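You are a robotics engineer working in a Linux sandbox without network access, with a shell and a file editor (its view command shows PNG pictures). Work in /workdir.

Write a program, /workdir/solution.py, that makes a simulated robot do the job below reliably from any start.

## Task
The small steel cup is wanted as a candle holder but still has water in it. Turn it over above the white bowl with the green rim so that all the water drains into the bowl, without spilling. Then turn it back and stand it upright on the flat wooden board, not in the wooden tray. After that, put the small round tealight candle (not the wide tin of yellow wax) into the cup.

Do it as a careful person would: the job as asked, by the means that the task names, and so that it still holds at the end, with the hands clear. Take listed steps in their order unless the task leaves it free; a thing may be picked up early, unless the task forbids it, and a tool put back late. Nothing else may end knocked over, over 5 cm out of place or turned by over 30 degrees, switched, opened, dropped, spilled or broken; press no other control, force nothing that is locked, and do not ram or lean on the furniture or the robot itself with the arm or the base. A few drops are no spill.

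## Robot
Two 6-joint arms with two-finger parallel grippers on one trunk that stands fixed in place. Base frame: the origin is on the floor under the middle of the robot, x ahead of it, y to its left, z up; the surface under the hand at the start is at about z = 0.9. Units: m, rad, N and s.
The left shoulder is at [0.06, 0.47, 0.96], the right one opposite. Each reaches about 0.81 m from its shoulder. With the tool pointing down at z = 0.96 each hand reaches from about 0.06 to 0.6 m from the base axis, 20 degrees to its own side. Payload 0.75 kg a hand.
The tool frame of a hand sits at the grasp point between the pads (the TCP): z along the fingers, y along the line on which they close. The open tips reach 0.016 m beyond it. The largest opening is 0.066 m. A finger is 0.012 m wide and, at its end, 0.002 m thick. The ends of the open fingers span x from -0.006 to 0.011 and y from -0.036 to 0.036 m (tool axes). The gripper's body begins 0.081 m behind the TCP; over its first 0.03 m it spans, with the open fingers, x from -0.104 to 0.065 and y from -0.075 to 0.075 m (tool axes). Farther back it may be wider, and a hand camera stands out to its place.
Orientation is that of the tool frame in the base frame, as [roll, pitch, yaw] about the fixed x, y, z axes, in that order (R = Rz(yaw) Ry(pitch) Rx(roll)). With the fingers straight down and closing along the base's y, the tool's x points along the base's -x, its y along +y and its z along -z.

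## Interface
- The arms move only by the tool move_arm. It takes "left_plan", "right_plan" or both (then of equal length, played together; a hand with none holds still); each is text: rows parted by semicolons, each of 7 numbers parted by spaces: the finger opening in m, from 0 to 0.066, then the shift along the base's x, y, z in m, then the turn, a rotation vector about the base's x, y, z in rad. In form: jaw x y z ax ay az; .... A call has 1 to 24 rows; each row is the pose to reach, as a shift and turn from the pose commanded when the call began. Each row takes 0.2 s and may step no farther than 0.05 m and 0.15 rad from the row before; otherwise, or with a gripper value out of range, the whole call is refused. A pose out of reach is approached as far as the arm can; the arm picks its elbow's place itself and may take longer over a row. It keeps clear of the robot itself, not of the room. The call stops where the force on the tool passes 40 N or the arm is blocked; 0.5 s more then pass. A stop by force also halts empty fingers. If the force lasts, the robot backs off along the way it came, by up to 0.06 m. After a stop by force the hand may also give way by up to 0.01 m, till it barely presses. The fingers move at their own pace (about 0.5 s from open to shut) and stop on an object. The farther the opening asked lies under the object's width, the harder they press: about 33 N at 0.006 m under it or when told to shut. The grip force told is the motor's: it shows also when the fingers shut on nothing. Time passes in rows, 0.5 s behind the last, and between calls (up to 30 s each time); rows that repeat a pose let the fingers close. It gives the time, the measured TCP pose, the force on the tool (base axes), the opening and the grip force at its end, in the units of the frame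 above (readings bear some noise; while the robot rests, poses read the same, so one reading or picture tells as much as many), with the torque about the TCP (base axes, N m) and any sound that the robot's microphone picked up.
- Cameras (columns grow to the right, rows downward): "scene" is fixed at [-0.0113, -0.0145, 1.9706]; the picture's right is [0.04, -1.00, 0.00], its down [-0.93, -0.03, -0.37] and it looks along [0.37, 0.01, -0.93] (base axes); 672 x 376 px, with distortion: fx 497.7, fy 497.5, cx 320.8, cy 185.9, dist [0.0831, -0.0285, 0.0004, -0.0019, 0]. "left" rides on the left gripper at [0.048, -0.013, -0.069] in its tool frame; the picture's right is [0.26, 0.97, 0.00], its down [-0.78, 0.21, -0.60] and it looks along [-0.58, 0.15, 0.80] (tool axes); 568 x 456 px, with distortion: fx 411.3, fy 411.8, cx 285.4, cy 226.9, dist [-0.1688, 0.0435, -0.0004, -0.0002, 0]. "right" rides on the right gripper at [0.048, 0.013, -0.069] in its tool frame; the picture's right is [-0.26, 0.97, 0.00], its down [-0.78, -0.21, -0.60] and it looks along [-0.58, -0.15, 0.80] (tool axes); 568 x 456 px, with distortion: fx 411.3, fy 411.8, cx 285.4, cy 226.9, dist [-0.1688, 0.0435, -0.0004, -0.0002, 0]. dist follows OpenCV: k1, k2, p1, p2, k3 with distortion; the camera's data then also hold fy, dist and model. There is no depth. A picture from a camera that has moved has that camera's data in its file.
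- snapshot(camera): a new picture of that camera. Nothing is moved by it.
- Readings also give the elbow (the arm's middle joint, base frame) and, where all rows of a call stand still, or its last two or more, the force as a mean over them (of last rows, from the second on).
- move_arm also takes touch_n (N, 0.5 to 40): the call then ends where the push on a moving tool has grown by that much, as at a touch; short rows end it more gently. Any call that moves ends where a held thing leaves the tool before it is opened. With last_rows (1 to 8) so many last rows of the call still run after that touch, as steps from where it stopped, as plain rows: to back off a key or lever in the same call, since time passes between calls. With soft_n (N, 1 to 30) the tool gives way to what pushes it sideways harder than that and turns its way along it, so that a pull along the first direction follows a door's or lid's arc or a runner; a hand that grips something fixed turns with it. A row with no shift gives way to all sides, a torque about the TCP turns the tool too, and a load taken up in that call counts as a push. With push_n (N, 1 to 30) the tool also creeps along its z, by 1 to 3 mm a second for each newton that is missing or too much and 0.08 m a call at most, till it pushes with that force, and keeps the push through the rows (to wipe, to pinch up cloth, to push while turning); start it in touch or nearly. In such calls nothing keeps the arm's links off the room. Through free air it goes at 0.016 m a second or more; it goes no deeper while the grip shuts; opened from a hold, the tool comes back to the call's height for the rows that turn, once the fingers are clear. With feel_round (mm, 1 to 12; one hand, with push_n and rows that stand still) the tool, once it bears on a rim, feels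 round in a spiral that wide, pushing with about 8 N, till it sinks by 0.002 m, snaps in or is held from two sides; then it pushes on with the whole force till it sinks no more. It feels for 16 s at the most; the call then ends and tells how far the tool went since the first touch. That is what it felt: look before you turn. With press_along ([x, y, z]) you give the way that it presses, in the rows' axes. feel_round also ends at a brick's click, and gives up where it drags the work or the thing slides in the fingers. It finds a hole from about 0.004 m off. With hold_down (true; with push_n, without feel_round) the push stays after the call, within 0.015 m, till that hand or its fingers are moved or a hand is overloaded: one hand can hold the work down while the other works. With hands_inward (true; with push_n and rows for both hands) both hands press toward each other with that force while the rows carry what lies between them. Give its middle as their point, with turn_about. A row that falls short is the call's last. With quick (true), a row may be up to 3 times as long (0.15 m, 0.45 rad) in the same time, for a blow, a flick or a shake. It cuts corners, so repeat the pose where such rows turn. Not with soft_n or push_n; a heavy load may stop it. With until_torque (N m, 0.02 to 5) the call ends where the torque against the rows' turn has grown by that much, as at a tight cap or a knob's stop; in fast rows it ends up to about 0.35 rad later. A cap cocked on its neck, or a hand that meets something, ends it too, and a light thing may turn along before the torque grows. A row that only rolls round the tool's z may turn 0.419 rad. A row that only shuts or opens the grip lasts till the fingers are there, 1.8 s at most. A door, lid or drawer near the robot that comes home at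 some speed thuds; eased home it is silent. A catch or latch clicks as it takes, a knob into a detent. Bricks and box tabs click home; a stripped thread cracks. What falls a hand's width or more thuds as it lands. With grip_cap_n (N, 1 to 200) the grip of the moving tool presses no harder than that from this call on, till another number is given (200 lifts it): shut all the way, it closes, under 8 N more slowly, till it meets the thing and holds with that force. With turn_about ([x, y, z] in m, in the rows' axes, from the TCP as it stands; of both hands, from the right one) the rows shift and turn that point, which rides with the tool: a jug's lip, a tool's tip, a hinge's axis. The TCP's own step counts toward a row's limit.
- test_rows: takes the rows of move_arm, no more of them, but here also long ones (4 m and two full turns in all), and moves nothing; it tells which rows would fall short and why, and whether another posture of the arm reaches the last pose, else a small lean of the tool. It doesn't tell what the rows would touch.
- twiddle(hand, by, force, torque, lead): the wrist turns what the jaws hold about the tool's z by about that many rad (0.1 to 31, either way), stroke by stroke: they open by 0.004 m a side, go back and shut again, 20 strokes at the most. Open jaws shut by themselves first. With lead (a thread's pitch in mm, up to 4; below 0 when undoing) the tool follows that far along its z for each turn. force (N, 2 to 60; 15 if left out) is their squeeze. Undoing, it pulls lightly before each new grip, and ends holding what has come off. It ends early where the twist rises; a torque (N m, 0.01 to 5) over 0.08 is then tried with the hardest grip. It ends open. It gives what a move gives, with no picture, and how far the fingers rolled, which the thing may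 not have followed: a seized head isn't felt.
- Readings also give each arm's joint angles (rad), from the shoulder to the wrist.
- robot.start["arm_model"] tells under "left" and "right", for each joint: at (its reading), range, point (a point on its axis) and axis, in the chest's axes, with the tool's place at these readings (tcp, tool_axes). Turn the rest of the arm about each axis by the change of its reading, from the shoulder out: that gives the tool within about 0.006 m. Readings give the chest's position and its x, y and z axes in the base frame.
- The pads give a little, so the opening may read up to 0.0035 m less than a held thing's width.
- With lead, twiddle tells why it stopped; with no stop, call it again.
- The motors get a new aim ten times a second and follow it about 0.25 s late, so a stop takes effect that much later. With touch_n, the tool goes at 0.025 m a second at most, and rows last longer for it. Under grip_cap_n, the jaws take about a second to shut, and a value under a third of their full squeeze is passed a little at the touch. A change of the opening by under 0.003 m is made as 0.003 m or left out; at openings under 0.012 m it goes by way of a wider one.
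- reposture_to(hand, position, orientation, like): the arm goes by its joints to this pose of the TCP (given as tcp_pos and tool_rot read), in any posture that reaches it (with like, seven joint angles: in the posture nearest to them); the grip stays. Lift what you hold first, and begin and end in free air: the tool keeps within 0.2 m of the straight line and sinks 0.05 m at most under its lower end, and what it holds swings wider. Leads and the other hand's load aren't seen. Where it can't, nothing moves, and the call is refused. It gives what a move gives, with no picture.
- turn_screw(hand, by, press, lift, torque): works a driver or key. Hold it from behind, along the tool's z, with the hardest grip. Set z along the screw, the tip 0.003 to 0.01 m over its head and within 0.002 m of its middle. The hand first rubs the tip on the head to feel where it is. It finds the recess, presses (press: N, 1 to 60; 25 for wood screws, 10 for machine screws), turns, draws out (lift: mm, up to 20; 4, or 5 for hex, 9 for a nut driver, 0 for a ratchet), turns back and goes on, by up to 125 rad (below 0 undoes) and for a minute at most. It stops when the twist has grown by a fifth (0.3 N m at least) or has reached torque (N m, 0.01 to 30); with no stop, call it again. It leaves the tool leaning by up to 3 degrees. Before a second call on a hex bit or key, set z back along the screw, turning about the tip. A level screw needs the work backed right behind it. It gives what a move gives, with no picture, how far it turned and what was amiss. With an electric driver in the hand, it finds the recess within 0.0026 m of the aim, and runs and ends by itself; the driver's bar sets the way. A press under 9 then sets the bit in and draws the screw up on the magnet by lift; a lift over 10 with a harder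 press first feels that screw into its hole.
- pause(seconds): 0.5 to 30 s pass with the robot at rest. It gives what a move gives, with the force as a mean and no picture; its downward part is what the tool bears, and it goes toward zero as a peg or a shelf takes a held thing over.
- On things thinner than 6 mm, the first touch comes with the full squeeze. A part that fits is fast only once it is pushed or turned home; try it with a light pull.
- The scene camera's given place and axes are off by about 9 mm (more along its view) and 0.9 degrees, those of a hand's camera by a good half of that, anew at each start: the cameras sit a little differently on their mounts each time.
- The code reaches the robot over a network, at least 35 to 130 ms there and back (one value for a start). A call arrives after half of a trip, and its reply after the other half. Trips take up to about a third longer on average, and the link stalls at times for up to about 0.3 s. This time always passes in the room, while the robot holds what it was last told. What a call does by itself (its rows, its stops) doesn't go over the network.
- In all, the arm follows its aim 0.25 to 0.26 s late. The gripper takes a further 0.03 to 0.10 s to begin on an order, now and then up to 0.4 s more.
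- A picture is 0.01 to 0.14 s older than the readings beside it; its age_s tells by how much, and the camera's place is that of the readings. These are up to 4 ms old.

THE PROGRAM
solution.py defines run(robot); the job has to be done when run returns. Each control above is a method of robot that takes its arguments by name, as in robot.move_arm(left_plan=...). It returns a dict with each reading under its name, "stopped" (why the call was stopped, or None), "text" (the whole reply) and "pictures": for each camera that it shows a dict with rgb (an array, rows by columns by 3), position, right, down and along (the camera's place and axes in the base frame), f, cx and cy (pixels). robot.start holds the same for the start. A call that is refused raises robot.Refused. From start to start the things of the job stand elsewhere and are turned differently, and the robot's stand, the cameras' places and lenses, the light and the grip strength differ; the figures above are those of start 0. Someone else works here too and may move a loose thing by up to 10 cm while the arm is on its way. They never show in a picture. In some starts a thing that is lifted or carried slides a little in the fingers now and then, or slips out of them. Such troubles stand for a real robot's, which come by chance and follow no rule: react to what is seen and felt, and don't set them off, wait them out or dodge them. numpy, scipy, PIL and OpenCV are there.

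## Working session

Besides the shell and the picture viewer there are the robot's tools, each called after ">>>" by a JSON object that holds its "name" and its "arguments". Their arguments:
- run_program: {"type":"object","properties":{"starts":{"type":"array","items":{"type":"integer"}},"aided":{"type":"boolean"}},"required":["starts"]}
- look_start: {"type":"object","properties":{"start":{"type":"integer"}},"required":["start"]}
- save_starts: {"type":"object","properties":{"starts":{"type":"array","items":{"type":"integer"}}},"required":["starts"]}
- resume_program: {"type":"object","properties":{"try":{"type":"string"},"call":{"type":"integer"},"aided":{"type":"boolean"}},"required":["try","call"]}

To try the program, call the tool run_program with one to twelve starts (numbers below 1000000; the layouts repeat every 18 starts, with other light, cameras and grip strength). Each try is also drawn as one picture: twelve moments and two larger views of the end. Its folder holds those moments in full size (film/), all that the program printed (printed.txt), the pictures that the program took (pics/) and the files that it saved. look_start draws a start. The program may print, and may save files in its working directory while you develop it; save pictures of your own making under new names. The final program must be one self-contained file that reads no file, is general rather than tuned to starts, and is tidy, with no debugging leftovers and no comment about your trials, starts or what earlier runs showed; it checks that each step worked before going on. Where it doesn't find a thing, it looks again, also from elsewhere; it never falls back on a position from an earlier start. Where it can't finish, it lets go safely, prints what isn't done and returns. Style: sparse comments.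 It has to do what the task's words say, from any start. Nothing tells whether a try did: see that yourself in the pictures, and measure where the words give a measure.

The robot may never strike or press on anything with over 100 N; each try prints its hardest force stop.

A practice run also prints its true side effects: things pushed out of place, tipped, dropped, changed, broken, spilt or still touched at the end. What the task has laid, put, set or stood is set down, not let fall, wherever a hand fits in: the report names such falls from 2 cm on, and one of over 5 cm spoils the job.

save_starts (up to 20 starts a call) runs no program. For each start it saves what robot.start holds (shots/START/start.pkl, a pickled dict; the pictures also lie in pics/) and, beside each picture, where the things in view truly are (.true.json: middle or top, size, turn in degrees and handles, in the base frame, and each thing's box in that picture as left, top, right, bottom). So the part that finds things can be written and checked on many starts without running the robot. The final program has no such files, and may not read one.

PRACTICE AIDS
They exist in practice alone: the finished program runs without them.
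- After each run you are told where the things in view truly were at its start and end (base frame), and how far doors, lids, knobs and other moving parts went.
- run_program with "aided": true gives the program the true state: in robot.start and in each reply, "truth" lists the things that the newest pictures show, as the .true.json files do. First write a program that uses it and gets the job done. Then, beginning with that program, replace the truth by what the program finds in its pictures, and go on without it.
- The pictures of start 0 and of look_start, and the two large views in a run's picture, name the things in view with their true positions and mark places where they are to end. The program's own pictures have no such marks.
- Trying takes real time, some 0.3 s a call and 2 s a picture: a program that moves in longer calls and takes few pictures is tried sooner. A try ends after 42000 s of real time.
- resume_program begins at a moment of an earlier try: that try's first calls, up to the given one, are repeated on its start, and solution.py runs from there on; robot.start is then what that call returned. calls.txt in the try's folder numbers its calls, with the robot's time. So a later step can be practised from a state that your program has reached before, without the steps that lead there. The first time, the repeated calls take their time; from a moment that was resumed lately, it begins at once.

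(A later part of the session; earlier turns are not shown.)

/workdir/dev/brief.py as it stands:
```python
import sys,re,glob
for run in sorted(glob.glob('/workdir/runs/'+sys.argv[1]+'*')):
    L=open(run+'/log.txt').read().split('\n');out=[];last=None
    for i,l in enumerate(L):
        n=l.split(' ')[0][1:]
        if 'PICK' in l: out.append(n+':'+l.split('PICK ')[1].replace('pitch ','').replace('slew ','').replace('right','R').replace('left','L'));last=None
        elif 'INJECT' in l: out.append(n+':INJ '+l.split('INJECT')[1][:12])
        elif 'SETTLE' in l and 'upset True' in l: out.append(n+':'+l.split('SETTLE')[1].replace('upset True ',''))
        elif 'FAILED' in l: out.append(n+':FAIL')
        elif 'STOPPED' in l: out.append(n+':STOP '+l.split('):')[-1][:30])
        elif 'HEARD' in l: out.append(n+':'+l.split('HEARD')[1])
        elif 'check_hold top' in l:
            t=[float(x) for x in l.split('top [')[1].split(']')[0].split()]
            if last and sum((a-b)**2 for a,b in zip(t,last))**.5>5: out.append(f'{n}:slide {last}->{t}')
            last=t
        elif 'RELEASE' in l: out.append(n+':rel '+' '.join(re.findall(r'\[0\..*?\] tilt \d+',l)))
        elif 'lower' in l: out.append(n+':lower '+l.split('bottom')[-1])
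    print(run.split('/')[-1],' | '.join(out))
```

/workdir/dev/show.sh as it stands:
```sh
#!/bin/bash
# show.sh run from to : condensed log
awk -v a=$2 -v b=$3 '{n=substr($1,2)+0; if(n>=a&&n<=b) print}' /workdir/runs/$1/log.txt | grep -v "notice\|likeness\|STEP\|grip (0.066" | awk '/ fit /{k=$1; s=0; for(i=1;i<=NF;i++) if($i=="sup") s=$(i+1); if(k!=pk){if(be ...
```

>>> {"name": "run_program", "arguments": {"starts": [3,2,9,5,13,14,16,17], "aided": true}}

```text
start 3: the program ran to its end; ended at 334 s after 218 calls; force stops 0; side effects: none; picture: runs/029_start3/film.png
truly, at the start (base frame, m): steel cup middle [0.467, 0.26, 0.925], turned -101.0 degrees; soup bowl middle [0.458, 0.113, 0.928], turned 156.0 degrees; dry cheese board middle [0.417, -0.165, 0.91], turned -71.0 degrees; tealight middle [0.285, 0.027, 0.91], turned 68.0 degrees; market tray middle [0.37, -0.5, 0.93], turned 90.0 degrees; felt waxing pad middle [0.33, 0.37, 0.925], turned 97.0 degrees; open board wax tin middle [0.56, -0.73, 0.912], turned -90.0 degrees; cider bottle middle [0.66, -0.29, 0.988], turned 92.0 degrees
truly, at the end (base frame, m): steel cup middle [0.418, -0.167, 0.945], turned 67.0 degrees; soup bowl middle [0.458, 0.113, 0.928], turned 156.0 degrees; dry cheese board middle [0.417, -0.165, 0.91], turned -71.0 degrees; tealight middle [0.418, -0.168, 0.934], turned 50.0 degrees; felt waxing pad middle [0.33, 0.37, 0.925], turned 97.0 degrees; market tray middle [0.37, -0.5, 0.93], turned 90.0 degrees; comfrey packet middle [0.48, 0.52, 0.909], turned 86.0 degrees; cider bottle middle [0.66, -0.29, 0.988], turned 92.0 degrees; cider bottle middle [0.75, -0.29, 0.988], turned 102.0 degrees; bottle capper lever middle [0.703, -0.12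, 1.244], turned to -0.0 degrees (shut 0.0, open 53.0); soap press lever middle [0.701, 0.4, 1.113], turned to -0.0 degrees (shut 0.0, open 53.0)
truly, parts that move: soap press lever turns from 0 (shut) to 53 (open) degrees: -0 at the start, -0 to -0 on the way, -0 at the end; bottle capper lever turns from 0 (shut) to 53 (open) degrees: -0 at the start, -0 to -0 on the way, -0 at the end
injected drop
the fingers did not close on the cup
the cup is not well on the board
The job is done.

start 2: the program ran to its end; ended at 432 s after 277 calls; force stops 0; side effects: none; picture: runs/029_start2/film.png
truly, at the start (base frame, m): steel cup middle [0.456, 0.11, 0.925], turned -87.0 degrees; soup bowl middle [0.502, -0.09, 0.928], turned -87.0 degrees; dry cheese board middle [0.364, -0.321, 0.91], turned 159.0 degrees; tealight middle [0.28, -0.149, 0.91], turned -144.0 degrees; comfrey packet middle [0.48, 0.32, 0.909], turned 86.0 degrees; felt waxing pad middle [0.36, 0.219, 0.925], turned 97.0 degrees; bottle capper lever middle [0.703, -0.32, 1.244], turned to -0.0 degrees (shut 0.0, open 53.0)
truly, at the end (base frame, m): steel cup middle [0.376, -0.31, 0.945], turned -53.0 degrees; soup bowl middle [0.496, -0.094, 0.928], turned -87.0 degrees; dry cheese board middle [0.364, -0.321, 0.91], turned 159.0 degrees; tealight middle [0.376, -0.31, 0.934], turned -170.0 degrees; market tray middle [0.4, -0.651, 0.93], turned 90.0 degrees; comfrey packet middle [0.48, 0.32, 0.909], turned 86.0 degrees; felt waxing pad middle [0.36, 0.219, 0.925], turned 97.0 degrees; cider bottle middle [0.66, -0.49, 0.988], turned 92.0 degrees; bottle capper lever middle [0.703, -0.32, 1.244], turned to -0.0 degrees (shut 0.0, open 53.0)
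truly, parts that move: bottle capper lever turns from 0 (shut) to 53 (open) degrees: -0 at the start, -0 to -0 on the way, -0 at the end; soap press lever turns from 0 (shut) to 53 (open) degrees: -0 at the start, -0 to -0 on the way, -0 at the end
the cup is not in the fingers
the right arm stopped in row 7 (right hand): the held thing left the tool; the commanded pose is now the measured one
the cup is not where it was
the right arm stopped in row 2 (right hand): the held thing left the tool; the commanded pose is now the measured one
The job is done.

start 9: the program ran to its end; ended at 307 s after 197 calls; force stops 0; side effects: none; picture: runs/029_start9/film.png
truly, at the start (base frame, m): steel cup middle [0.308, 0.178, 0.925], turned 100.0 degrees; soup bowl middle [0.474, 0.135, 0.928], turned 49.0 degrees; dry cheese board middle [0.347, -0.119, 0.91], turned 151.0 degrees; tealight middle [0.316, 0.105, 0.91], turned 28.0 degrees; market tray middle [0.353, -0.45, 0.93], turned 90.0 degrees; felt waxing pad middle [0.313, 0.42, 0.925], turned 97.0 degrees; open board wax tin middle [0.543, -0.68, 0.912], turned -90.0 degrees; soap press lever middle [0.701, 0.45, 1.113], turned to -0.0 degrees (shut 0.0, open 53.0); comfrey packet middle [0.48, 0.57, 0.909], turned 86.0 degrees; ink pad middle [0.633, -0.63, 0.906], turned 90.0 degrees
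truly, at the end (base frame, m): steel cup middle [0.329, -0.107, 0.945], turned 2.0 degrees; soup bowl middle [0.474, 0.135, 0.928], turned 50.0 degrees; dry cheese board middle [0.347, -0.119, 0.91], turned 151.0 degrees; tealight middle [0.328, -0.108, 0.934], turned 10.0 degrees; market tray middle [0.353, -0.45, 0.93], turned 90.0 degrees; felt waxing pad middle [0.313, 0.42, 0.925], turned 97.0 degrees; comfrey packet middle [0.48, 0.57, 0.909], turned 86.0 degrees; soap press lever middle [0.701, 0.45, 1.113], turned to -0.0 degrees (shut 0.0, open 53.0); open board wax tin middle [0.543, -0.68, 0.912], turned -90.0 degrees; ink pad middle [0.633, -0.63, 0.906], turned 90.0 degrees
truly, parts that move: soap press lever turns from 0 (shut) to 53 (open) degrees: -0 at the start, -0 to -0 on the way, -0 at the end; bottle capper lever turns from 0 (shut) to 53 (open) degrees: -0 at the start, -0 to -0 on the way, -0 at the end
the cup is not in the fingers
The job is done.

start 5: the program ran to its end; ended at 190 s after 122 calls; force stops 0; side effects: none; picture: runs/029_start5/film.png
truly, at the start (base frame, m): steel cup middle [0.386, 0.261, 0.925], turned -24.0 degrees; soup bowl middle [0.513, 0.085, 0.928], turned -168.0 degrees; dry cheese board middle [0.355, -0.11, 0.91], turned 1.0 degrees; tealight middle [0.255, 0.056, 0.91], turned 135.0 degrees; market tray middle [0.337, -0.55, 0.93], turned 90.0 degrees; felt waxing pad middle [0.297, 0.32, 0.925], turned 97.0 degrees; cider bottle middle [0.66, -0.34, 0.988], turned 92.0 degrees; comfrey packet middle [0.48, 0.47, 0.909], turned 86.0 degrees
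truly, at the end (base frame, m): steel cup middle [0.302, -0.138, 0.945], turned 107.0 degrees; soup bowl middle [0.513, 0.085, 0.928], turned -168.0 degrees; dry cheese board middle [0.355, -0.11, 0.91], turned 1.0 degrees; tealight middle [0.301, -0.139, 0.934], turned 118.0 degrees; felt waxing pad middle [0.297, 0.32, 0.925], turned 97.0 degrees; comfrey packet middle [0.48, 0.47, 0.909], turned 86.0 degrees; market tray middle [0.337, -0.55, 0.93], turned 90.0 degrees; soap press lever middle [0.701, 0.35, 1.113], turned to -0.0 degrees (shut 0.0, open 53.0); cider bottle middle [0.66, -0.34, 0.988], turned 92.0 degrees
truly, parts that move: soap press lever turns from 0 (shut) to 53 (open) degrees: -0 at the start, -0 to -0 on the way, -0 at the end; bottle capper lever turns from 0 (shut) to 53 (open) degrees: -0 at the start, -0 to -0 on the way, -0 at the end
injected drop
The job is done.

start 13: the program ran to its end; ended at 178 s after 126 calls; force stops 0; side effects: none; picture: runs/029_start13/film.png
truly, at the start (base frame, m): steel cup middle [0.343, 0.225, 0.925], turned 28.0 degrees; soup bowl middle [0.567, 0.175, 0.928], turned -46.0 degrees; dry cheese board middle [0.401, -0.212, 0.91], turned 164.0 degrees; tealight middle [0.305, -0.049, 0.91], turned -3.0 degrees; market tray middle [0.4, -0.53, 0.93], turned 90.0 degrees; felt waxing pad middle [0.36, 0.34, 0.925], turned 97.0 degrees
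truly, at the end (base frame, m): steel cup middle [0.331, -0.179, 0.945], turned -45.0 degrees; soup bowl middle [0.567, 0.175, 0.928], turned -46.0 degrees; dry cheese board middle [0.401, -0.212, 0.91], turned 164.0 degrees; tealight middle [0.331, -0.179, 0.934], turned 167.0 degrees; felt waxing pad middle [0.36, 0.34, 0.925], turned 97.0 degrees; comfrey packet middle [0.48, 0.57, 0.909], turned 86.0 degrees; market tray middle [0.4, -0.53, 0.93], turned 90.0 degrees; cider bottle middle [0.66, -0.24, 0.988], turned 92.0 degrees; soap press lever middle [0.701, 0.45, 1.113], turned to -0.0 degrees (shut 0.0, open 53.0)
truly, parts that move: soap press lever turns from 0 (shut) to 53 (open) degrees: -0 at the start, -0 to -0 on the way, -0 at the end; bottle capper lever turns from 0 (shut) to 53 (open) degrees: -0 at the start, -0 to -0 on the way, -0 at the end
injected drop
The job is done.

start 14: the program ran to its end; ended at 209 s after 141 calls; force stops 0; side effects: none; picture: runs/029_start14/film.png
truly, at the start (base frame, m): steel cup middle [0.565, 0.328, 0.925], turned 89.0 degrees; soup bowl middle [0.546, 0.123, 0.928], turned 154.0 degrees; dry cheese board middle [0.403, -0.109, 0.91], turned -150.0 degrees; tealight middle [0.29, 0.107, 0.91], turned -70.0 degrees; market tray middle [0.437, -0.45, 0.93], turned 90.0 degrees; felt waxing pad middle [0.397, 0.42, 0.925], turned 97.0 degrees; soap press lever middle [0.701, 0.45, 1.113], turned to -0.0 degrees (shut 0.0, open 53.0); comfrey packet middle [0.48, 0.57, 0.909], turned 86.0 degrees
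truly, at the end (base frame, m): steel cup middle [0.391, -0.112, 0.945], turned 2.0 degrees; soup bowl middle [0.546, 0.123, 0.928], turned 154.0 degrees; dry cheese board middle [0.403, -0.109, 0.91], turned -150.0 degrees; tealight middle [0.392, -0.111, 0.934], turned -105.0 degrees; felt waxing pad middle [0.397, 0.42, 0.925], turned 97.0 degrees; market tray middle [0.437, -0.45, 0.93], turned 90.0 degrees; comfrey packet middle [0.48, 0.57, 0.909], turned 86.0 degrees; cider bottle middle [0.66, -0.24, 0.988], turned 92.0 degrees; soap press lever middle [0.701, 0.45, 1.113], turned to -0.0 degrees (shut 0.0, open 53.0); bottle capper lever middle [0.703, -0.07, 1.244], turned to -0.0 degrees (shut 0.0, open 53.0); cider bottle middle [0.75, -0.24, 0.988], turned 102.0 degrees
truly, parts that move: soap press lever turns from 0 (shut) to 53 (open) degrees: -0 at the start, -0 to -0 on the way, -0 at the end; bottle capper lever turns from 0 (shut) to 53 (open) degrees: -0 at the start, -0 to -0 on the way, -0 at the end
injected drop
the tealight is not where it was
The job is done.

start 16: the program ran to its end; ended at 541 s after 296 calls; force stops 0; side effects: dredger tipped; dredger was dropped, not set down; steel cup was let fall 7 cm into its place; picture: runs/029_start16/film.png
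truly, at the start (base frame, m): steel cup middle [0.406, 0.021, 0.925], turned 14.0 degrees; soup bowl middle [0.54, 0.114, 0.928], turned 10.0 degrees; dry cheese board middle [0.4, -0.231, 0.91], turned 82.0 degrees; tealight middle [0.242, -0.095, 0.91], turned -104.0 degrees; comfrey packet middle [0.48, 0.47, 0.909], turned 86.0 degrees; felt waxing pad middle [0.36, 0.288, 0.925], turned 97.0 degrees; bottle capper lever middle [0.703, -0.17, 1.244], turned to -0.0 degrees (shut 0.0, open 53.0); soap press lever middle [0.701, 0.35, 1.113], turned to -0.0 degrees (shut 0.0, open 53.0)
truly, at the end (base frame, m): steel cup middle [0.534, 0.109, 0.933], turned 5.0 degrees; soup bowl middle [0.539, 0.113, 0.928], turned 9.0 degrees; dry cheese board middle [0.4, -0.231, 0.91], turned 82.0 degrees; tealight middle [0.242, -0.095, 0.91], turned -104.0 degrees; market tray middle [0.4, -0.582, 0.93], turned 90.0 degrees; felt waxing pad middle [0.36, 0.288, 0.925], turned 97.0 degrees; comfrey packet middle [0.48, 0.47, 0.909], turned 86.0 degrees; soap press lever middle [0.701, 0.35, 1.113], turned to -0.0 degrees (shut 0.0, open 53.0); cider bottle middle [0.66, -0.34, 0.988], turned 92.0 degrees
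truly, parts that move: bottle capper lever turns from 0 (shut) to 53 (open) degrees: -0 at the start, -0 to -0 on the way, -0 at the end; soap press lever turns from 0 (shut) to 53 (open) degrees: -0 at the start, -0 to -0 on the way, -0 at the end
injected drop
can't find the cup
can't find the cup
can't find the cup
the cup is not where it was
can't find the cup
can't find the cup
can't find the cup
can't find the cup
can't find the cup
can't find the cup
Not done: empty the cup into the bowl; stand the cup on the board; put the tealight into the cup; check the result

start 17: the program ran to its end; ended at 213 s after 146 calls; force stops 0; side effects: none; picture: runs/029_start17/film.png
truly, at the start (base frame, m): steel cup middle [0.507, 0.273, 0.925], turned 5.0 degrees; soup bowl middle [0.468, 0.1, 0.928], turned 114.0 degrees; dry cheese board middle [0.392, -0.247, 0.91], turned 4.0 degrees; tealight middle [0.323, -0.105, 0.91], turned -62.0 degrees; market tray middle [0.45, -0.532, 0.93], turned 90.0 degrees; felt waxing pad middle [0.41, 0.338, 0.925], turned 97.0 degrees
truly, at the end (base frame, m): steel cup middle [0.393, -0.247, 0.945], turned -124.0 degrees; soup bowl middle [0.468, 0.1, 0.928], turned 114.0 degrees; dry cheese board middle [0.392, -0.247, 0.91], turned 4.0 degrees; tealight middle [0.392, -0.246, 0.934], turned 79.0 degrees; market tray middle [0.45, -0.532, 0.93], turned 90.0 degrees; felt waxing pad middle [0.41, 0.338, 0.925], turned 97.0 degrees
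truly, parts that move: soap press lever turns from 0 (shut) to 53 (open) degrees: -0 at the start, -0 to -0 on the way, -0 at the end; bottle capper lever turns from 0 (shut) to 53 (open) degrees: -0 at the start, -0 to -0 on the way, -0 at the end
injected drop
The job is done.
```

```bash
cd /workdir/dev && python3 brief.py 029 | sed 's/ | [0-9]*:rel [^|]*//g; s/ heard: //g' | cut -c1-1500; ./show.sh 029_start16 34 75 | grep -v "move [lr] to"; grep "fit cup" ../runs/029_start16/log.txt | grep "^\[4[0-9] " | sort -t' ' -k1,1 | awk '{for(i=1;i<=NF;i++) if($i=="sup" && $(i+1)>0.62) print}' | tr -s ' ' | cut -c1-150 | head
```

```text
029_start13 7:L cup 45 45 | 48:lower  919.0 | 58:R tealight 90 0 | 70:INJ  tea 0.03 [  | 71:thud | 71:FAIL | 82:R tealight 90 15
029_start14 7:L cup 45 45 | 48:lower  921.8 | 57:R tealight 72 0 | 73:INJ  tea 0.12 [  | 74:thud | 74:FAIL | 85:R tealight 90 0 | 89:FAIL | 99:R tealight 72 0
029_start16 7:L cup 55 0 | 25:slide [-7.7, -0.6, -16.0]->[-10.5, 0.1, -21.6] | 31:slide [-10.5, 0.1, -21.6]->[-12.9, 0.7, -27.2] | 32:INJ  back 60.0 [ | 33:FAIL | 64:FAIL | 91:FAIL | 118:FAIL | 129: cup [523.  92. 930.] az -98 tilt 85 sup 0.68 true [0.534, 0.109, 0.933] tilt 76 | 129:L cup 69 39 | 131:FAIL | 160:FAIL | 187:FAIL | 214:FAIL | 241:FAIL | 268:FAIL | 295:FAIL
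029_start17 7:L cup 60 60 | 46:lower  898.8 | 51:R cup 68 0 | 75:lower  922.2 | 83:R tealight 90 0 | 95:INJ  tea 0.08 [  | 96:thud | 96:FAIL | 109:R tealight 90 0
029_start2 8:R cup 45 -15 | 34:INJ  pour 125.0  | 35:thud | 36:FAIL | 48: cup [502. -97. 896.] az -121 tilt 179 sup 0.73 true [0.5, -0.091, 0.929] tilt 180 | 48:R cup 69 -40 | 67:STOP  the held thing left the tool; | 67:FAIL | 77: cup [496. -96. 900.] az -177 tilt 178 sup 0.75 true [0.499, -0.09, 0.929] tilt 180 | 77:R cup 68 -41 | 116:lower  884.5 | 120:FAIL | 130: cup [ 369. -183.  928.] az 120 tilt 85 sup 0.90 true [0.386, -0.198, 0.926] tilt 86 | 130:R cup 70 -43 | 154:slide [-20.8, -0.5, -7.0]->[-29.8, 0.5, -9.6] | 163:lower  926.6 | 167:R cup 60 0 | 209:slide [-21.2, 1.3, -17.2]->[-29.4, 1.2, -13.8] | 222:STOP  the held thing left the tool; | 222:lower [222 369s] lower TROUBLE the right arm stopped in row 2 (right hand): the held thing left the tool; the commanded pose is now the measured one | 222:FAIL | 234:R tealight 90 0
029_start3 7:L cup 45 -60 | 40:INJ  carry 0.12  | 41:thud | 41:FAIL | 54: cup [382. 123. 935.] az -11 tilt 82 sup 0.86 true [0.348, 0.123, 0.926] tilt 86 | 54:L cup 78 47 | 73:lower  914.6 | 78:R cup 45 -15 | 99:FAIL | 104:L cup 45 60 | 120:slide [-8.5, -0.2, -17.0]->[14.0, -0.0, -16.7] | 132:lower  898.8 | 139:FAIL | 142:R cup 68 60 | 164:lower  923.5 | 172:R tealight 80 0
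029_start5 7:L cup 68 0 | 38:INJ  carry 0.2 [ | 39:FAIL | 51: cup [405. -95. 952.] az -21 tilt 88 sup 0.78 true [0.385, -0.084, 0.946] tilt 86 | 51:R cup 76 -47 | 72:lower  933.9 | 78:R tealight 80 0
029_start9 7:L cup 50 -30 | 28:INJ  pour 150.0  | 29:thud | 30:FAIL | 44: cup [468. 153. 933.] az 119 tilt 87 sup 0.83 true [0.48, 0.133, 0.93] tilt 86 | 44:L cup 64 38 | 68:slide [-23.7, 1.5, -6.3]->[-28.5, -0.0, -8.0] | 74:lower  900.9 | 78:L cup 55 30 | 100:slide [-8.4, -0.3, -16.8]->[-11.1, 0.9, -22.4] | 118:lower  919.5 | 127:L tealight 90 0 | 149:lower  898.9| 155:R tealight 72 0
[34 59s] lose LOST
[42 74s] fit bowl [537. 116. 954.] off [-4.6 -2. -0.7] axis [1.7 1.3] sup 0.93 shown 0.74 true [0.539, 0.113, 0.928] tilt 0
[44 76s] fit bowl [533. 118. 955.] off [-4.4 1.6 0.6] axis [ 0.3 -0.2] sup 0.92 shown 0.85 true [0.539, 0.113, 0.928] tilt 0
[44 76s] settle SETTLE bowl [533. 118. 955.] az -30 tilt 0 sup 0.92 upset False true [0.539, 0.113, 0.928] tilt 0
[44 76s] inspect bowl True
[46 78s] fit cup [540. 111. 933.] off [-17. 9.1 3. ] axis [56.4 -9.9] sup 0.64 shown 0.66 true [0.534, 0.109, 0.933] tilt 76
[46 78s] inspect cup False
[64 117s] FAILED
[69 123s] fit bowl [537. 116. 954.] off [-4.9 -1.9 -1. ] axis [1.4 1.4] sup 0.94 shown 0.71 true [0.539, 0.113, 0.928] tilt 0
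[71 125s] fit bowl [537. 117. 953.] off [ 0. 0.8 -1.2] axis [0.6 1. ] sup 0.91 shown 1.00 true [0.539, 0.113, 0.928] tilt 0
[71 125s] settle SETTLE bowl [537. 117. 953.] az 57 tilt 1 sup 0.91 upset False true [0.539, 0.113, 0.928] tilt 0
[71 125s] inspect bowl True
[73 127s] fit cup [523. 91. 929.] off [ 0.9 11.9 -0.6] axis [ -9.1 -56.4] sup 0.67 shown 0.88 true [0.534, 0.109, 0.933] tilt 76
[73 127s] inspect cup False
[46 78s] fit cup [526. 141. 931.] off [-15.1 15.6 1. ] axis [ 9.3 56.3] sup 0.63 shown 0.79 true [0.534, 0.109, 0.933] tilt 76
[46 78s] fit cup [540. 111. 933.] off [-17. 9.1 3. ] axis [56.4 -9.9] sup 0.64 shown 0.66 true [0.534, 0.109, 0.933] tilt 76
```

```bash
cd /workdir/dev && ls && wc -l parts/*.py && cat parts/a_head.py parts/b_view.py parts/c_find.py
```

```text
best.py
brief.py
build.sh
d_fit_old.txt
d_fit_old2.txt
devlog.py
ed.py
exp_look.py
exp_pour.py
exp_resc.py
exp_slip.py
exp_wick.py
fing.py
fing2.py
fing3.py
fits.py
geo.py
inject.py
logmont.py
mkexp.sh
mkinj.py
mont.py
parts
parts_v1
rect.py
show.sh
sol.py
t_b.py
t_board.py
t_bowl.py
t_c.py
t_chart.py
t_chart2.py
t_chg.py
t_choice.py
t_dim.py
t_fit.py
t_hand.py
t_in.py
t_ins.py
t_lie.py
t_moved.py
t_one.py
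t_pert.py
t_plan.py
t_reach.py
t_reach2.py
t_rim.py
t_scene.py
t_side.py
t_tea.py
t_tea2.py
t_tmp.py
t_wax.py
t_wick.py
t_wide.py
wet.py
zoom.py
   55 parts/a_head.py
  102 parts/b_view.py
  127 parts/c_find.py
  215 parts/d_fit.py
  134 parts/e_kin.py
   70 parts/f_room.py
  201 parts/g_arm.py
  174 parts/h_plan.py
  505 parts/i_job.py
 1583 total
"""Empty the steel cup into the bowl, stand it on the board and put the tealight into it."""
from collections import namedtuple
from itertools import product

import cv2
import numpy as np
from scipy import ndimage
from scipy.interpolate import CubicSpline
from scipy.optimize import least_squares
from scipy.spatial.transform import Rotation

UP = np.array([0.0, 0.0, 1.0])
TABLE = 0.9
BACK = 0.52  # large things farther away than this count as tall
BOARD_SIZE = np.array([0.24, 0.16])
BOARD_HEIGHT = 0.02

Round = namedtuple("Round", "name radius foot height")
CUP = Round("cup", 0.0297, 0.0237, 0.050)
BOWL = Round("bowl", 0.061, 0.040, 0.055)
TEALIGHT = Round("tealight", 0.0187, 0.0187, 0.0185)
CUP_MOUTH = 0.0283

OPEN = 0.066
# Outline of a fingertip in the tool frame; y counts from the finger's inner face.
FINGER_EDGES = np.array([[[11.97, 8.06, 1.0], [9.01, 2.1, 15.3]],
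                         [[8.5, -0.1, 16.0], [0.5, -0.1, 16.0]],
                         [[-1.26, -0.07, 14.6], [-6.12, 1.29, 1.0]]]) / 1000


class Trouble(Exception):
    """A step that could not be done."""


def turn(axis, angle):
    return cv2.Rodrigues(np.asarray(axis, float) * angle)[0]


def rotvec(matrix):
    return Rotation.from_matrix(matrix).as_rotvec()


def unit(vector):
    return vector / (np.linalg.norm(vector, axis=-1, keepdims=True) + 1e-12)


def ring(count):
    angles = np.arange(count) * 2 * np.pi / count
    return np.stack([np.cos(angles), np.sin(angles), np.zeros(count)], -1)


def apart(a, b):
    return float(np.hypot(a[0] - b[0], a[1] - b[1]))


# ---------------------------------------------------------------- pictures

CELL = 0.002
MAP_X = np.arange(0.10, 0.80, CELL)
MAP_Y = np.arange(-0.66, 0.66, CELL)
MAP = np.dstack(np.meshgrid(MAP_X, MAP_Y, indexing="ij"))


def sample(image, pixels):
    pixels = np.asarray(pixels, np.float32)
    flat = pixels.reshape(-1, pixels.shape[-2], 2)
    values = cv2.remap(image, flat, None, cv2.INTER_LINEAR, borderMode=cv2.BORDER_REPLICATE)
    return values.reshape(pixels.shape[:-1] + image.shape[2:])


def shifted(image, rows, cols):
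    """The image as seen from (rows, cols) further on, zero outside."""
    matrix = np.float32([[1, 0, -cols], [0, 1, -rows]])
    return cv2.warpAffine(image, matrix, image.shape[1::-1])


def disc(radius):
    return cv2.getStructuringElement(cv2.MORPH_ELLIPSE, (2 * radius + 1, 2 * radius + 1))


def opened(mask, radius):
    return cv2.morphologyEx(mask.astype(np.uint8), cv2.MORPH_OPEN, disc(radius)) > 0


def colour_features(rgb, blur):
    """Log brightness, redness and yellowness."""
    r, g, b = np.log(cv2.GaussianBlur(rgb.astype(np.float32), (0, 0), blur) + 20).transpose(2, 0, 1)
    return np.dstack([(r + g + b) / 3, 1.5 * (r - g), 1.5 * (g - b)])


def gradients(image):
    """Change per pixel along columns and along rows."""
    return cv2.Sobel(image, cv2.CV_32F, 1, 0) / 8, cv2.Sobel(image, cv2.CV_32F, 0, 1) / 8


def edge_strength(across, along, half):
    """From 0 to 1: how clear an edge is, given the colour change across it and along it."""
    size = np.maximum(np.linalg.norm(across, axis=-1) - np.linalg.norm(along, axis=-1), 0)
    return size / (size + half)


class View:
    """A picture with the place of its camera and a mask of what the robot leaves in sight."""

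    def __init__(self, picture, fixed=False):
        self.fixed = fixed
        self.rgb = np.asarray(picture["rgb"])
        self.position = np.array(picture["position"], float)
        axes = np.array([picture["right"], picture["down"], picture["along"]], float).T
        self.axes = Rotation.from_matrix(axes).as_matrix()
        self.focal = np.array([picture["f"], picture.get("fy", picture["f"])], float)
        self.middle = np.array([picture["cx"], picture["cy"]], float)
        self.dist = np.array(picture.get("dist", np.zeros(5)), float)
        self.free = np.ones(self.rgb.shape[:2], np.uint8)

    def project(self, points):
        local = (points - self.position) @ self.axes
        depth = np.maximum(local[..., 2], 1e-3)
        x, y = local[..., 0] / depth, local[..., 1] / depth
        k1, k2, p1, p2, k3 = self.dist
        r2 = np.minimum(x * x + y * y, 1.5)
        radial = 1 + r2 * (k1 + r2 * (k2 + r2 * k3))
        bent = np.stack([x * radial + 2 * p1 * x * y + p2 * (r2 + 2 * x * x),
                         y * radial + p1 * (r2 + 2 * y * y) + 2 * p2 * x * y], -1)
        return np.clip(bent * self.focal + self.middle, -9000, 9000)

    def ray(self, pixel):
        matrix = np.array([[self.focal[0], 0, self.middle[0]], [0, self.focal[1], self.middle[1]], [0, 0, 1]])
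        x, y = cv2.undistortPoints(np.array([[pixel]], float), matrix, self.dist)[0, 0]
        return unit(self.axes @ [x, y, 1])

    def sees(self, pixels):
        pixels = np.asarray(pixels, np.float32)
        flat = pixels.reshape(-1, pixels.shape[-2], 2)
        return cv2.remap(self.free, flat, None, cv2.INTER_NEAREST).reshape(pixels.shape[:-1]) > 0

    def hide(self, points):
        hull = cv2.convexHull(self.project(points).round().astype(np.int32))
        cv2.fillConvexPoly(self.free, hull, 0)

    def plane(self, height):
        """The picture laid onto a level plane (rows along x, columns along y) and where it is valid."""
        pixels = self.project(np.dstack([MAP, np.full(MAP.shape[:2], height)])).astype(np.float32)
        image = cv2.remap(self.rgb, pixels, None, cv2.INTER_CUBIC, borderMode=cv2.BORDER_REPLICATE)
        return image, self.sees(pixels)


def map_point(row, col, height):
    return np.array([MAP_X[0] + row * CELL, MAP_Y[0] + col * CELL, height])


def peaks(score, spacing, count):
    rows, cols = np.nonzero((score == ndimage.maximum_filter(score, spacing)) & (score > 0))
    order = np.argsort(-score[rows, cols])[:count]
    return list(zip(rows[order], cols[order]))


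Board = namedtuple("Board", "top yaw")


def looks_like(thing, score, middle, border, around):
    """Judges an outline's score and the colours in its middle, at its border and around it."""
    brighter, _, yellower = middle - around
    if thing is CUP:
        wall = border - around
        return score > 0.4 and yellower < -0.12 and wall[0] < -0.3 and wall[1] > -0.27 and around[2] > 0.25
    if thing is BOWL:
        return score > 0.72 and brighter > 0 and yellower < -0.12
    return score > 0.68 and 0.03 < brighter < 0.75 and yellower < 0.06 and around[2] > 0.25


def find_round(view, thing):
    """Where the top of such a thing shows if it stands on the table, the likeliest place first."""
    height = TABLE + thing.height
    image, valid = view.plane(height)
    features = colour_features(image, 0.7)
    # The cup is darker than what lies around it, the other two are whiter.
    tone = -features[..., 0] if thing is CUP else features[..., 0] - features[..., 1:].sum(-1) * 0.5
    by_col, by_row = gradients(tone)
    inner = cv2.erode(valid.astype(np.uint8), np.ones((3, 3), np.uint8)).astype(np.float32)
    radius = thing.radius / CELL
    scales = (0.95, 0.975, 1.0, 1.025, 1.05) if thing is BOWL else (0.92, 1.0, 1.08)
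    total = np.zeros((len(scales),) + tone.shape, np.float32)
    seen = np.zeros_like(total)
    directions = ring(32)[:, :2]
    for dr, dc in directions:
        drop = np.maximum(-(by_row * dr + by_col * dc) - np.abs(by_row * dc - by_col * dr), 0)
        edge = drop / (drop + 0.03) * inner
        for k, scale in enumerate(scales):
            total[k] += shifted(edge, dr * radius * scale, dc * radius * scale)
            seen[k] += shifted(inner, dr * radius * scale, dc * radius * scale)
    score = (total / np.maximum(seen, 14 if thing is BOWL else 22)).max(0)
    score[MAP_X > (0.72 if thing is BOWL else 0.645)] = 0

    def colour(row, col, *shares):
        pixels = np.concatenate([[col, row] + directions * radius * share for share in shares])
        good = sample(inner, pixels) > 0.5
        return np.median(sample(features, pixels)[good], 0) if good.any() else np.full(3, np.nan)

    outside = (1.3, 1.5) if thing is BOWL else (1.4, 1.7, 2.0)
    return [map_point(*cell, height) for cell in peaks(score, int(radius), 12)
            if looks_like(thing, score[cell], colour(*cell, 0.2, 0.4, 0.6, 0.7), colour(*cell, 0.8),
                          colour(*cell, *outside))]


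def find_board(view, slack=1):
    """A plain rectangle of the board's size, or None. Its edges may be off by `slack` cells."""
    image, valid = view.plane(TABLE + BOARD_HEIGHT)
    features = colour_features(image, 0.7)
    by_col, by_row = gradients(features)
    inner = cv2.erode(valid.astype(np.uint8), np.ones((5, 5), np.uint8)).astype(np.float32)
    size = np.hypot(np.linalg.norm(by_col, axis=-1), np.linalg.norm(by_row, axis=-1))
    busy = np.clip(size / 0.04, 0, 1) ** 2 * inner
    half = (BOARD_SIZE / 2 / CELL).round().astype(int)
    side = int(np.hypot(*inner.shape)) // 2 * 2
    best, board = 0.28, None
    for yaw in np.radians(np.arange(0, 90, 2.0)):
        c, s = np.cos(yaw), np.sin(yaw)
        first, second = by_row * c + by_col * s, by_col * c - by_row * s
        layers = np.dstack([edge_strength(first, second, 0.02) * inner,
                            edge_strength(second, first, 0.02) * inner, busy, inner]).astype(np.float32)
        to_map = np.array([[c, s, 0], [-s, c, 0]])
        to_map[:, 2] = np.array(inner.shape[::-1]) / 2 - to_map[:, :2] @ [side / 2, side / 2]
        turned = cv2.warpAffine(layers, to_map, (side, side), flags=cv2.INTER_LINEAR | cv2.WARP_INVERSE_MAP)
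        across_rows, across_cols, clutter, known = cv2.split(turned)
        across_rows = cv2.dilate(across_rows, np.ones((2 * slack + 1, 1), np.uint8)) * known
        across_cols = cv2.dilate(across_cols, np.ones((1, 2 * slack + 1), np.uint8)) * known
        for (rows, cols), extra in ((half, 0), (half[::-1], np.pi / 2)):
            wide, tall = (2 * cols - 5, 1), (1, 2 * rows - 5)
            ends = (cv2.blur(across_rows, wide) + 0.02) / (cv2.blur(known, wide) + 0.1)
            flanks = (cv2.blur(across_cols, tall) + 0.02) / (cv2.blur(known, tall) + 0.1)
            sides = np.stack([np.roll(ends, rows, 0), np.roll(ends, -rows, 0),
                              np.roll(flanks, cols, 1), np.roll(flanks, -cols, 1)])
            face = (2 * cols - 9 - 2 * slack, 2 * rows - 9 - 2 * slack)
            shown = cv2.blur(known, face)
            score = 0.6 * sides.mean(0) + 0.4 * sides.min(0) - cv2.blur(clutter, face) / (shown + 1e-3)
            score[shown < 0.55] = -1
            row, col = np.unravel_index(score.argmax(), score.shape)
            x, y = to_map @ [col, row, 1]
            if score[row, col] > best and 0.2 < map_point(y, x, 0)[0] < 0.62:
                best, board = score[row, col], Board(map_point(y, x, TABLE + BOARD_HEIGHT), yaw + extra)
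    return board


def likeness(before, after, region):
    """From 0 to 1: how alike the fine detail of a region of the map is in two views from one place."""
    layers = []
    for view in (before, after):
        image, valid = view.plane(TABLE + BOARD_HEIGHT)
        region = region & (cv2.erode(valid.astype(np.uint8), disc(4)) > 0)
        layers.append(np.clip(colour_features(image, 0.8) - colour_features(image, 2.5), -0.04, 0.04))
    a, b = layers[0][region], layers[1][region]
    return np.sum(a * b) / np.sqrt(np.sum(a * a) * np.sum(b * b)) if region.sum() > 300 else 1.0


def find_arrivals(before, after, thing):
    """Where something of a thing's size has turned up between two views from one place."""
    height = TABLE + thing.height / 2
    gain, valid = 0, 1
    for view, sign in ((before, -1), (after, 1)):
        image, shown = view.plane(height)
        gain += sign * np.linalg.norm(colour_features(image, 0.8) - colour_features(image, 3.0), axis=-1)
        valid &= cv2.erode(shown.astype(np.uint8), disc(2))
    score = cv2.GaussianBlur(gain * valid, (0, 0), 0.6 * thing.radius / CELL)
    return [map_point(*cell, height) for cell in peaks(score - 0.008, 30, 12)]


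def find_clutter(view):
    """Masks on the map: the table, and what stands on it or may do so unseen."""
    image, valid = view.plane(TABLE + BOARD_HEIGHT)
    features = colour_features(image, 1.0)
    change = features - np.median(features[valid & (MAP_X > 0.25)[:, None]], 0)
    foreign = (change[..., 0] < -1.0) | (np.abs(change[..., 1]) > 0.35) | (change[..., 2] < -0.35)
    # The table's grain runs along y and shadows are soft, so sharp changes along y are outlines.
    detail = np.linalg.norm(gradients(features - colour_features(image, 4.0))[0], axis=-1)
    outlines = detail > 0.011 + 2.2 * np.median(detail[valid])

    labels, _ = ndimage.label(opened(valid & ~foreign, 4))
    largest = labels == np.bincount(labels[labels > 0], minlength=2).argmax()
    table = np.zeros(valid.shape, np.uint8)
    cv2.fillConvexPoly(table, cv2.convexHull(cv2.findNonZero(largest.astype(np.uint8))), 1)
    table = (cv2.erode(table, disc(4)) > 0) & valid
    things = opened(~opened(~((outlines | foreign) & table), 6), 1)
    return table, things | ((MAP_X > BACK)[:, None] & ~table)
```

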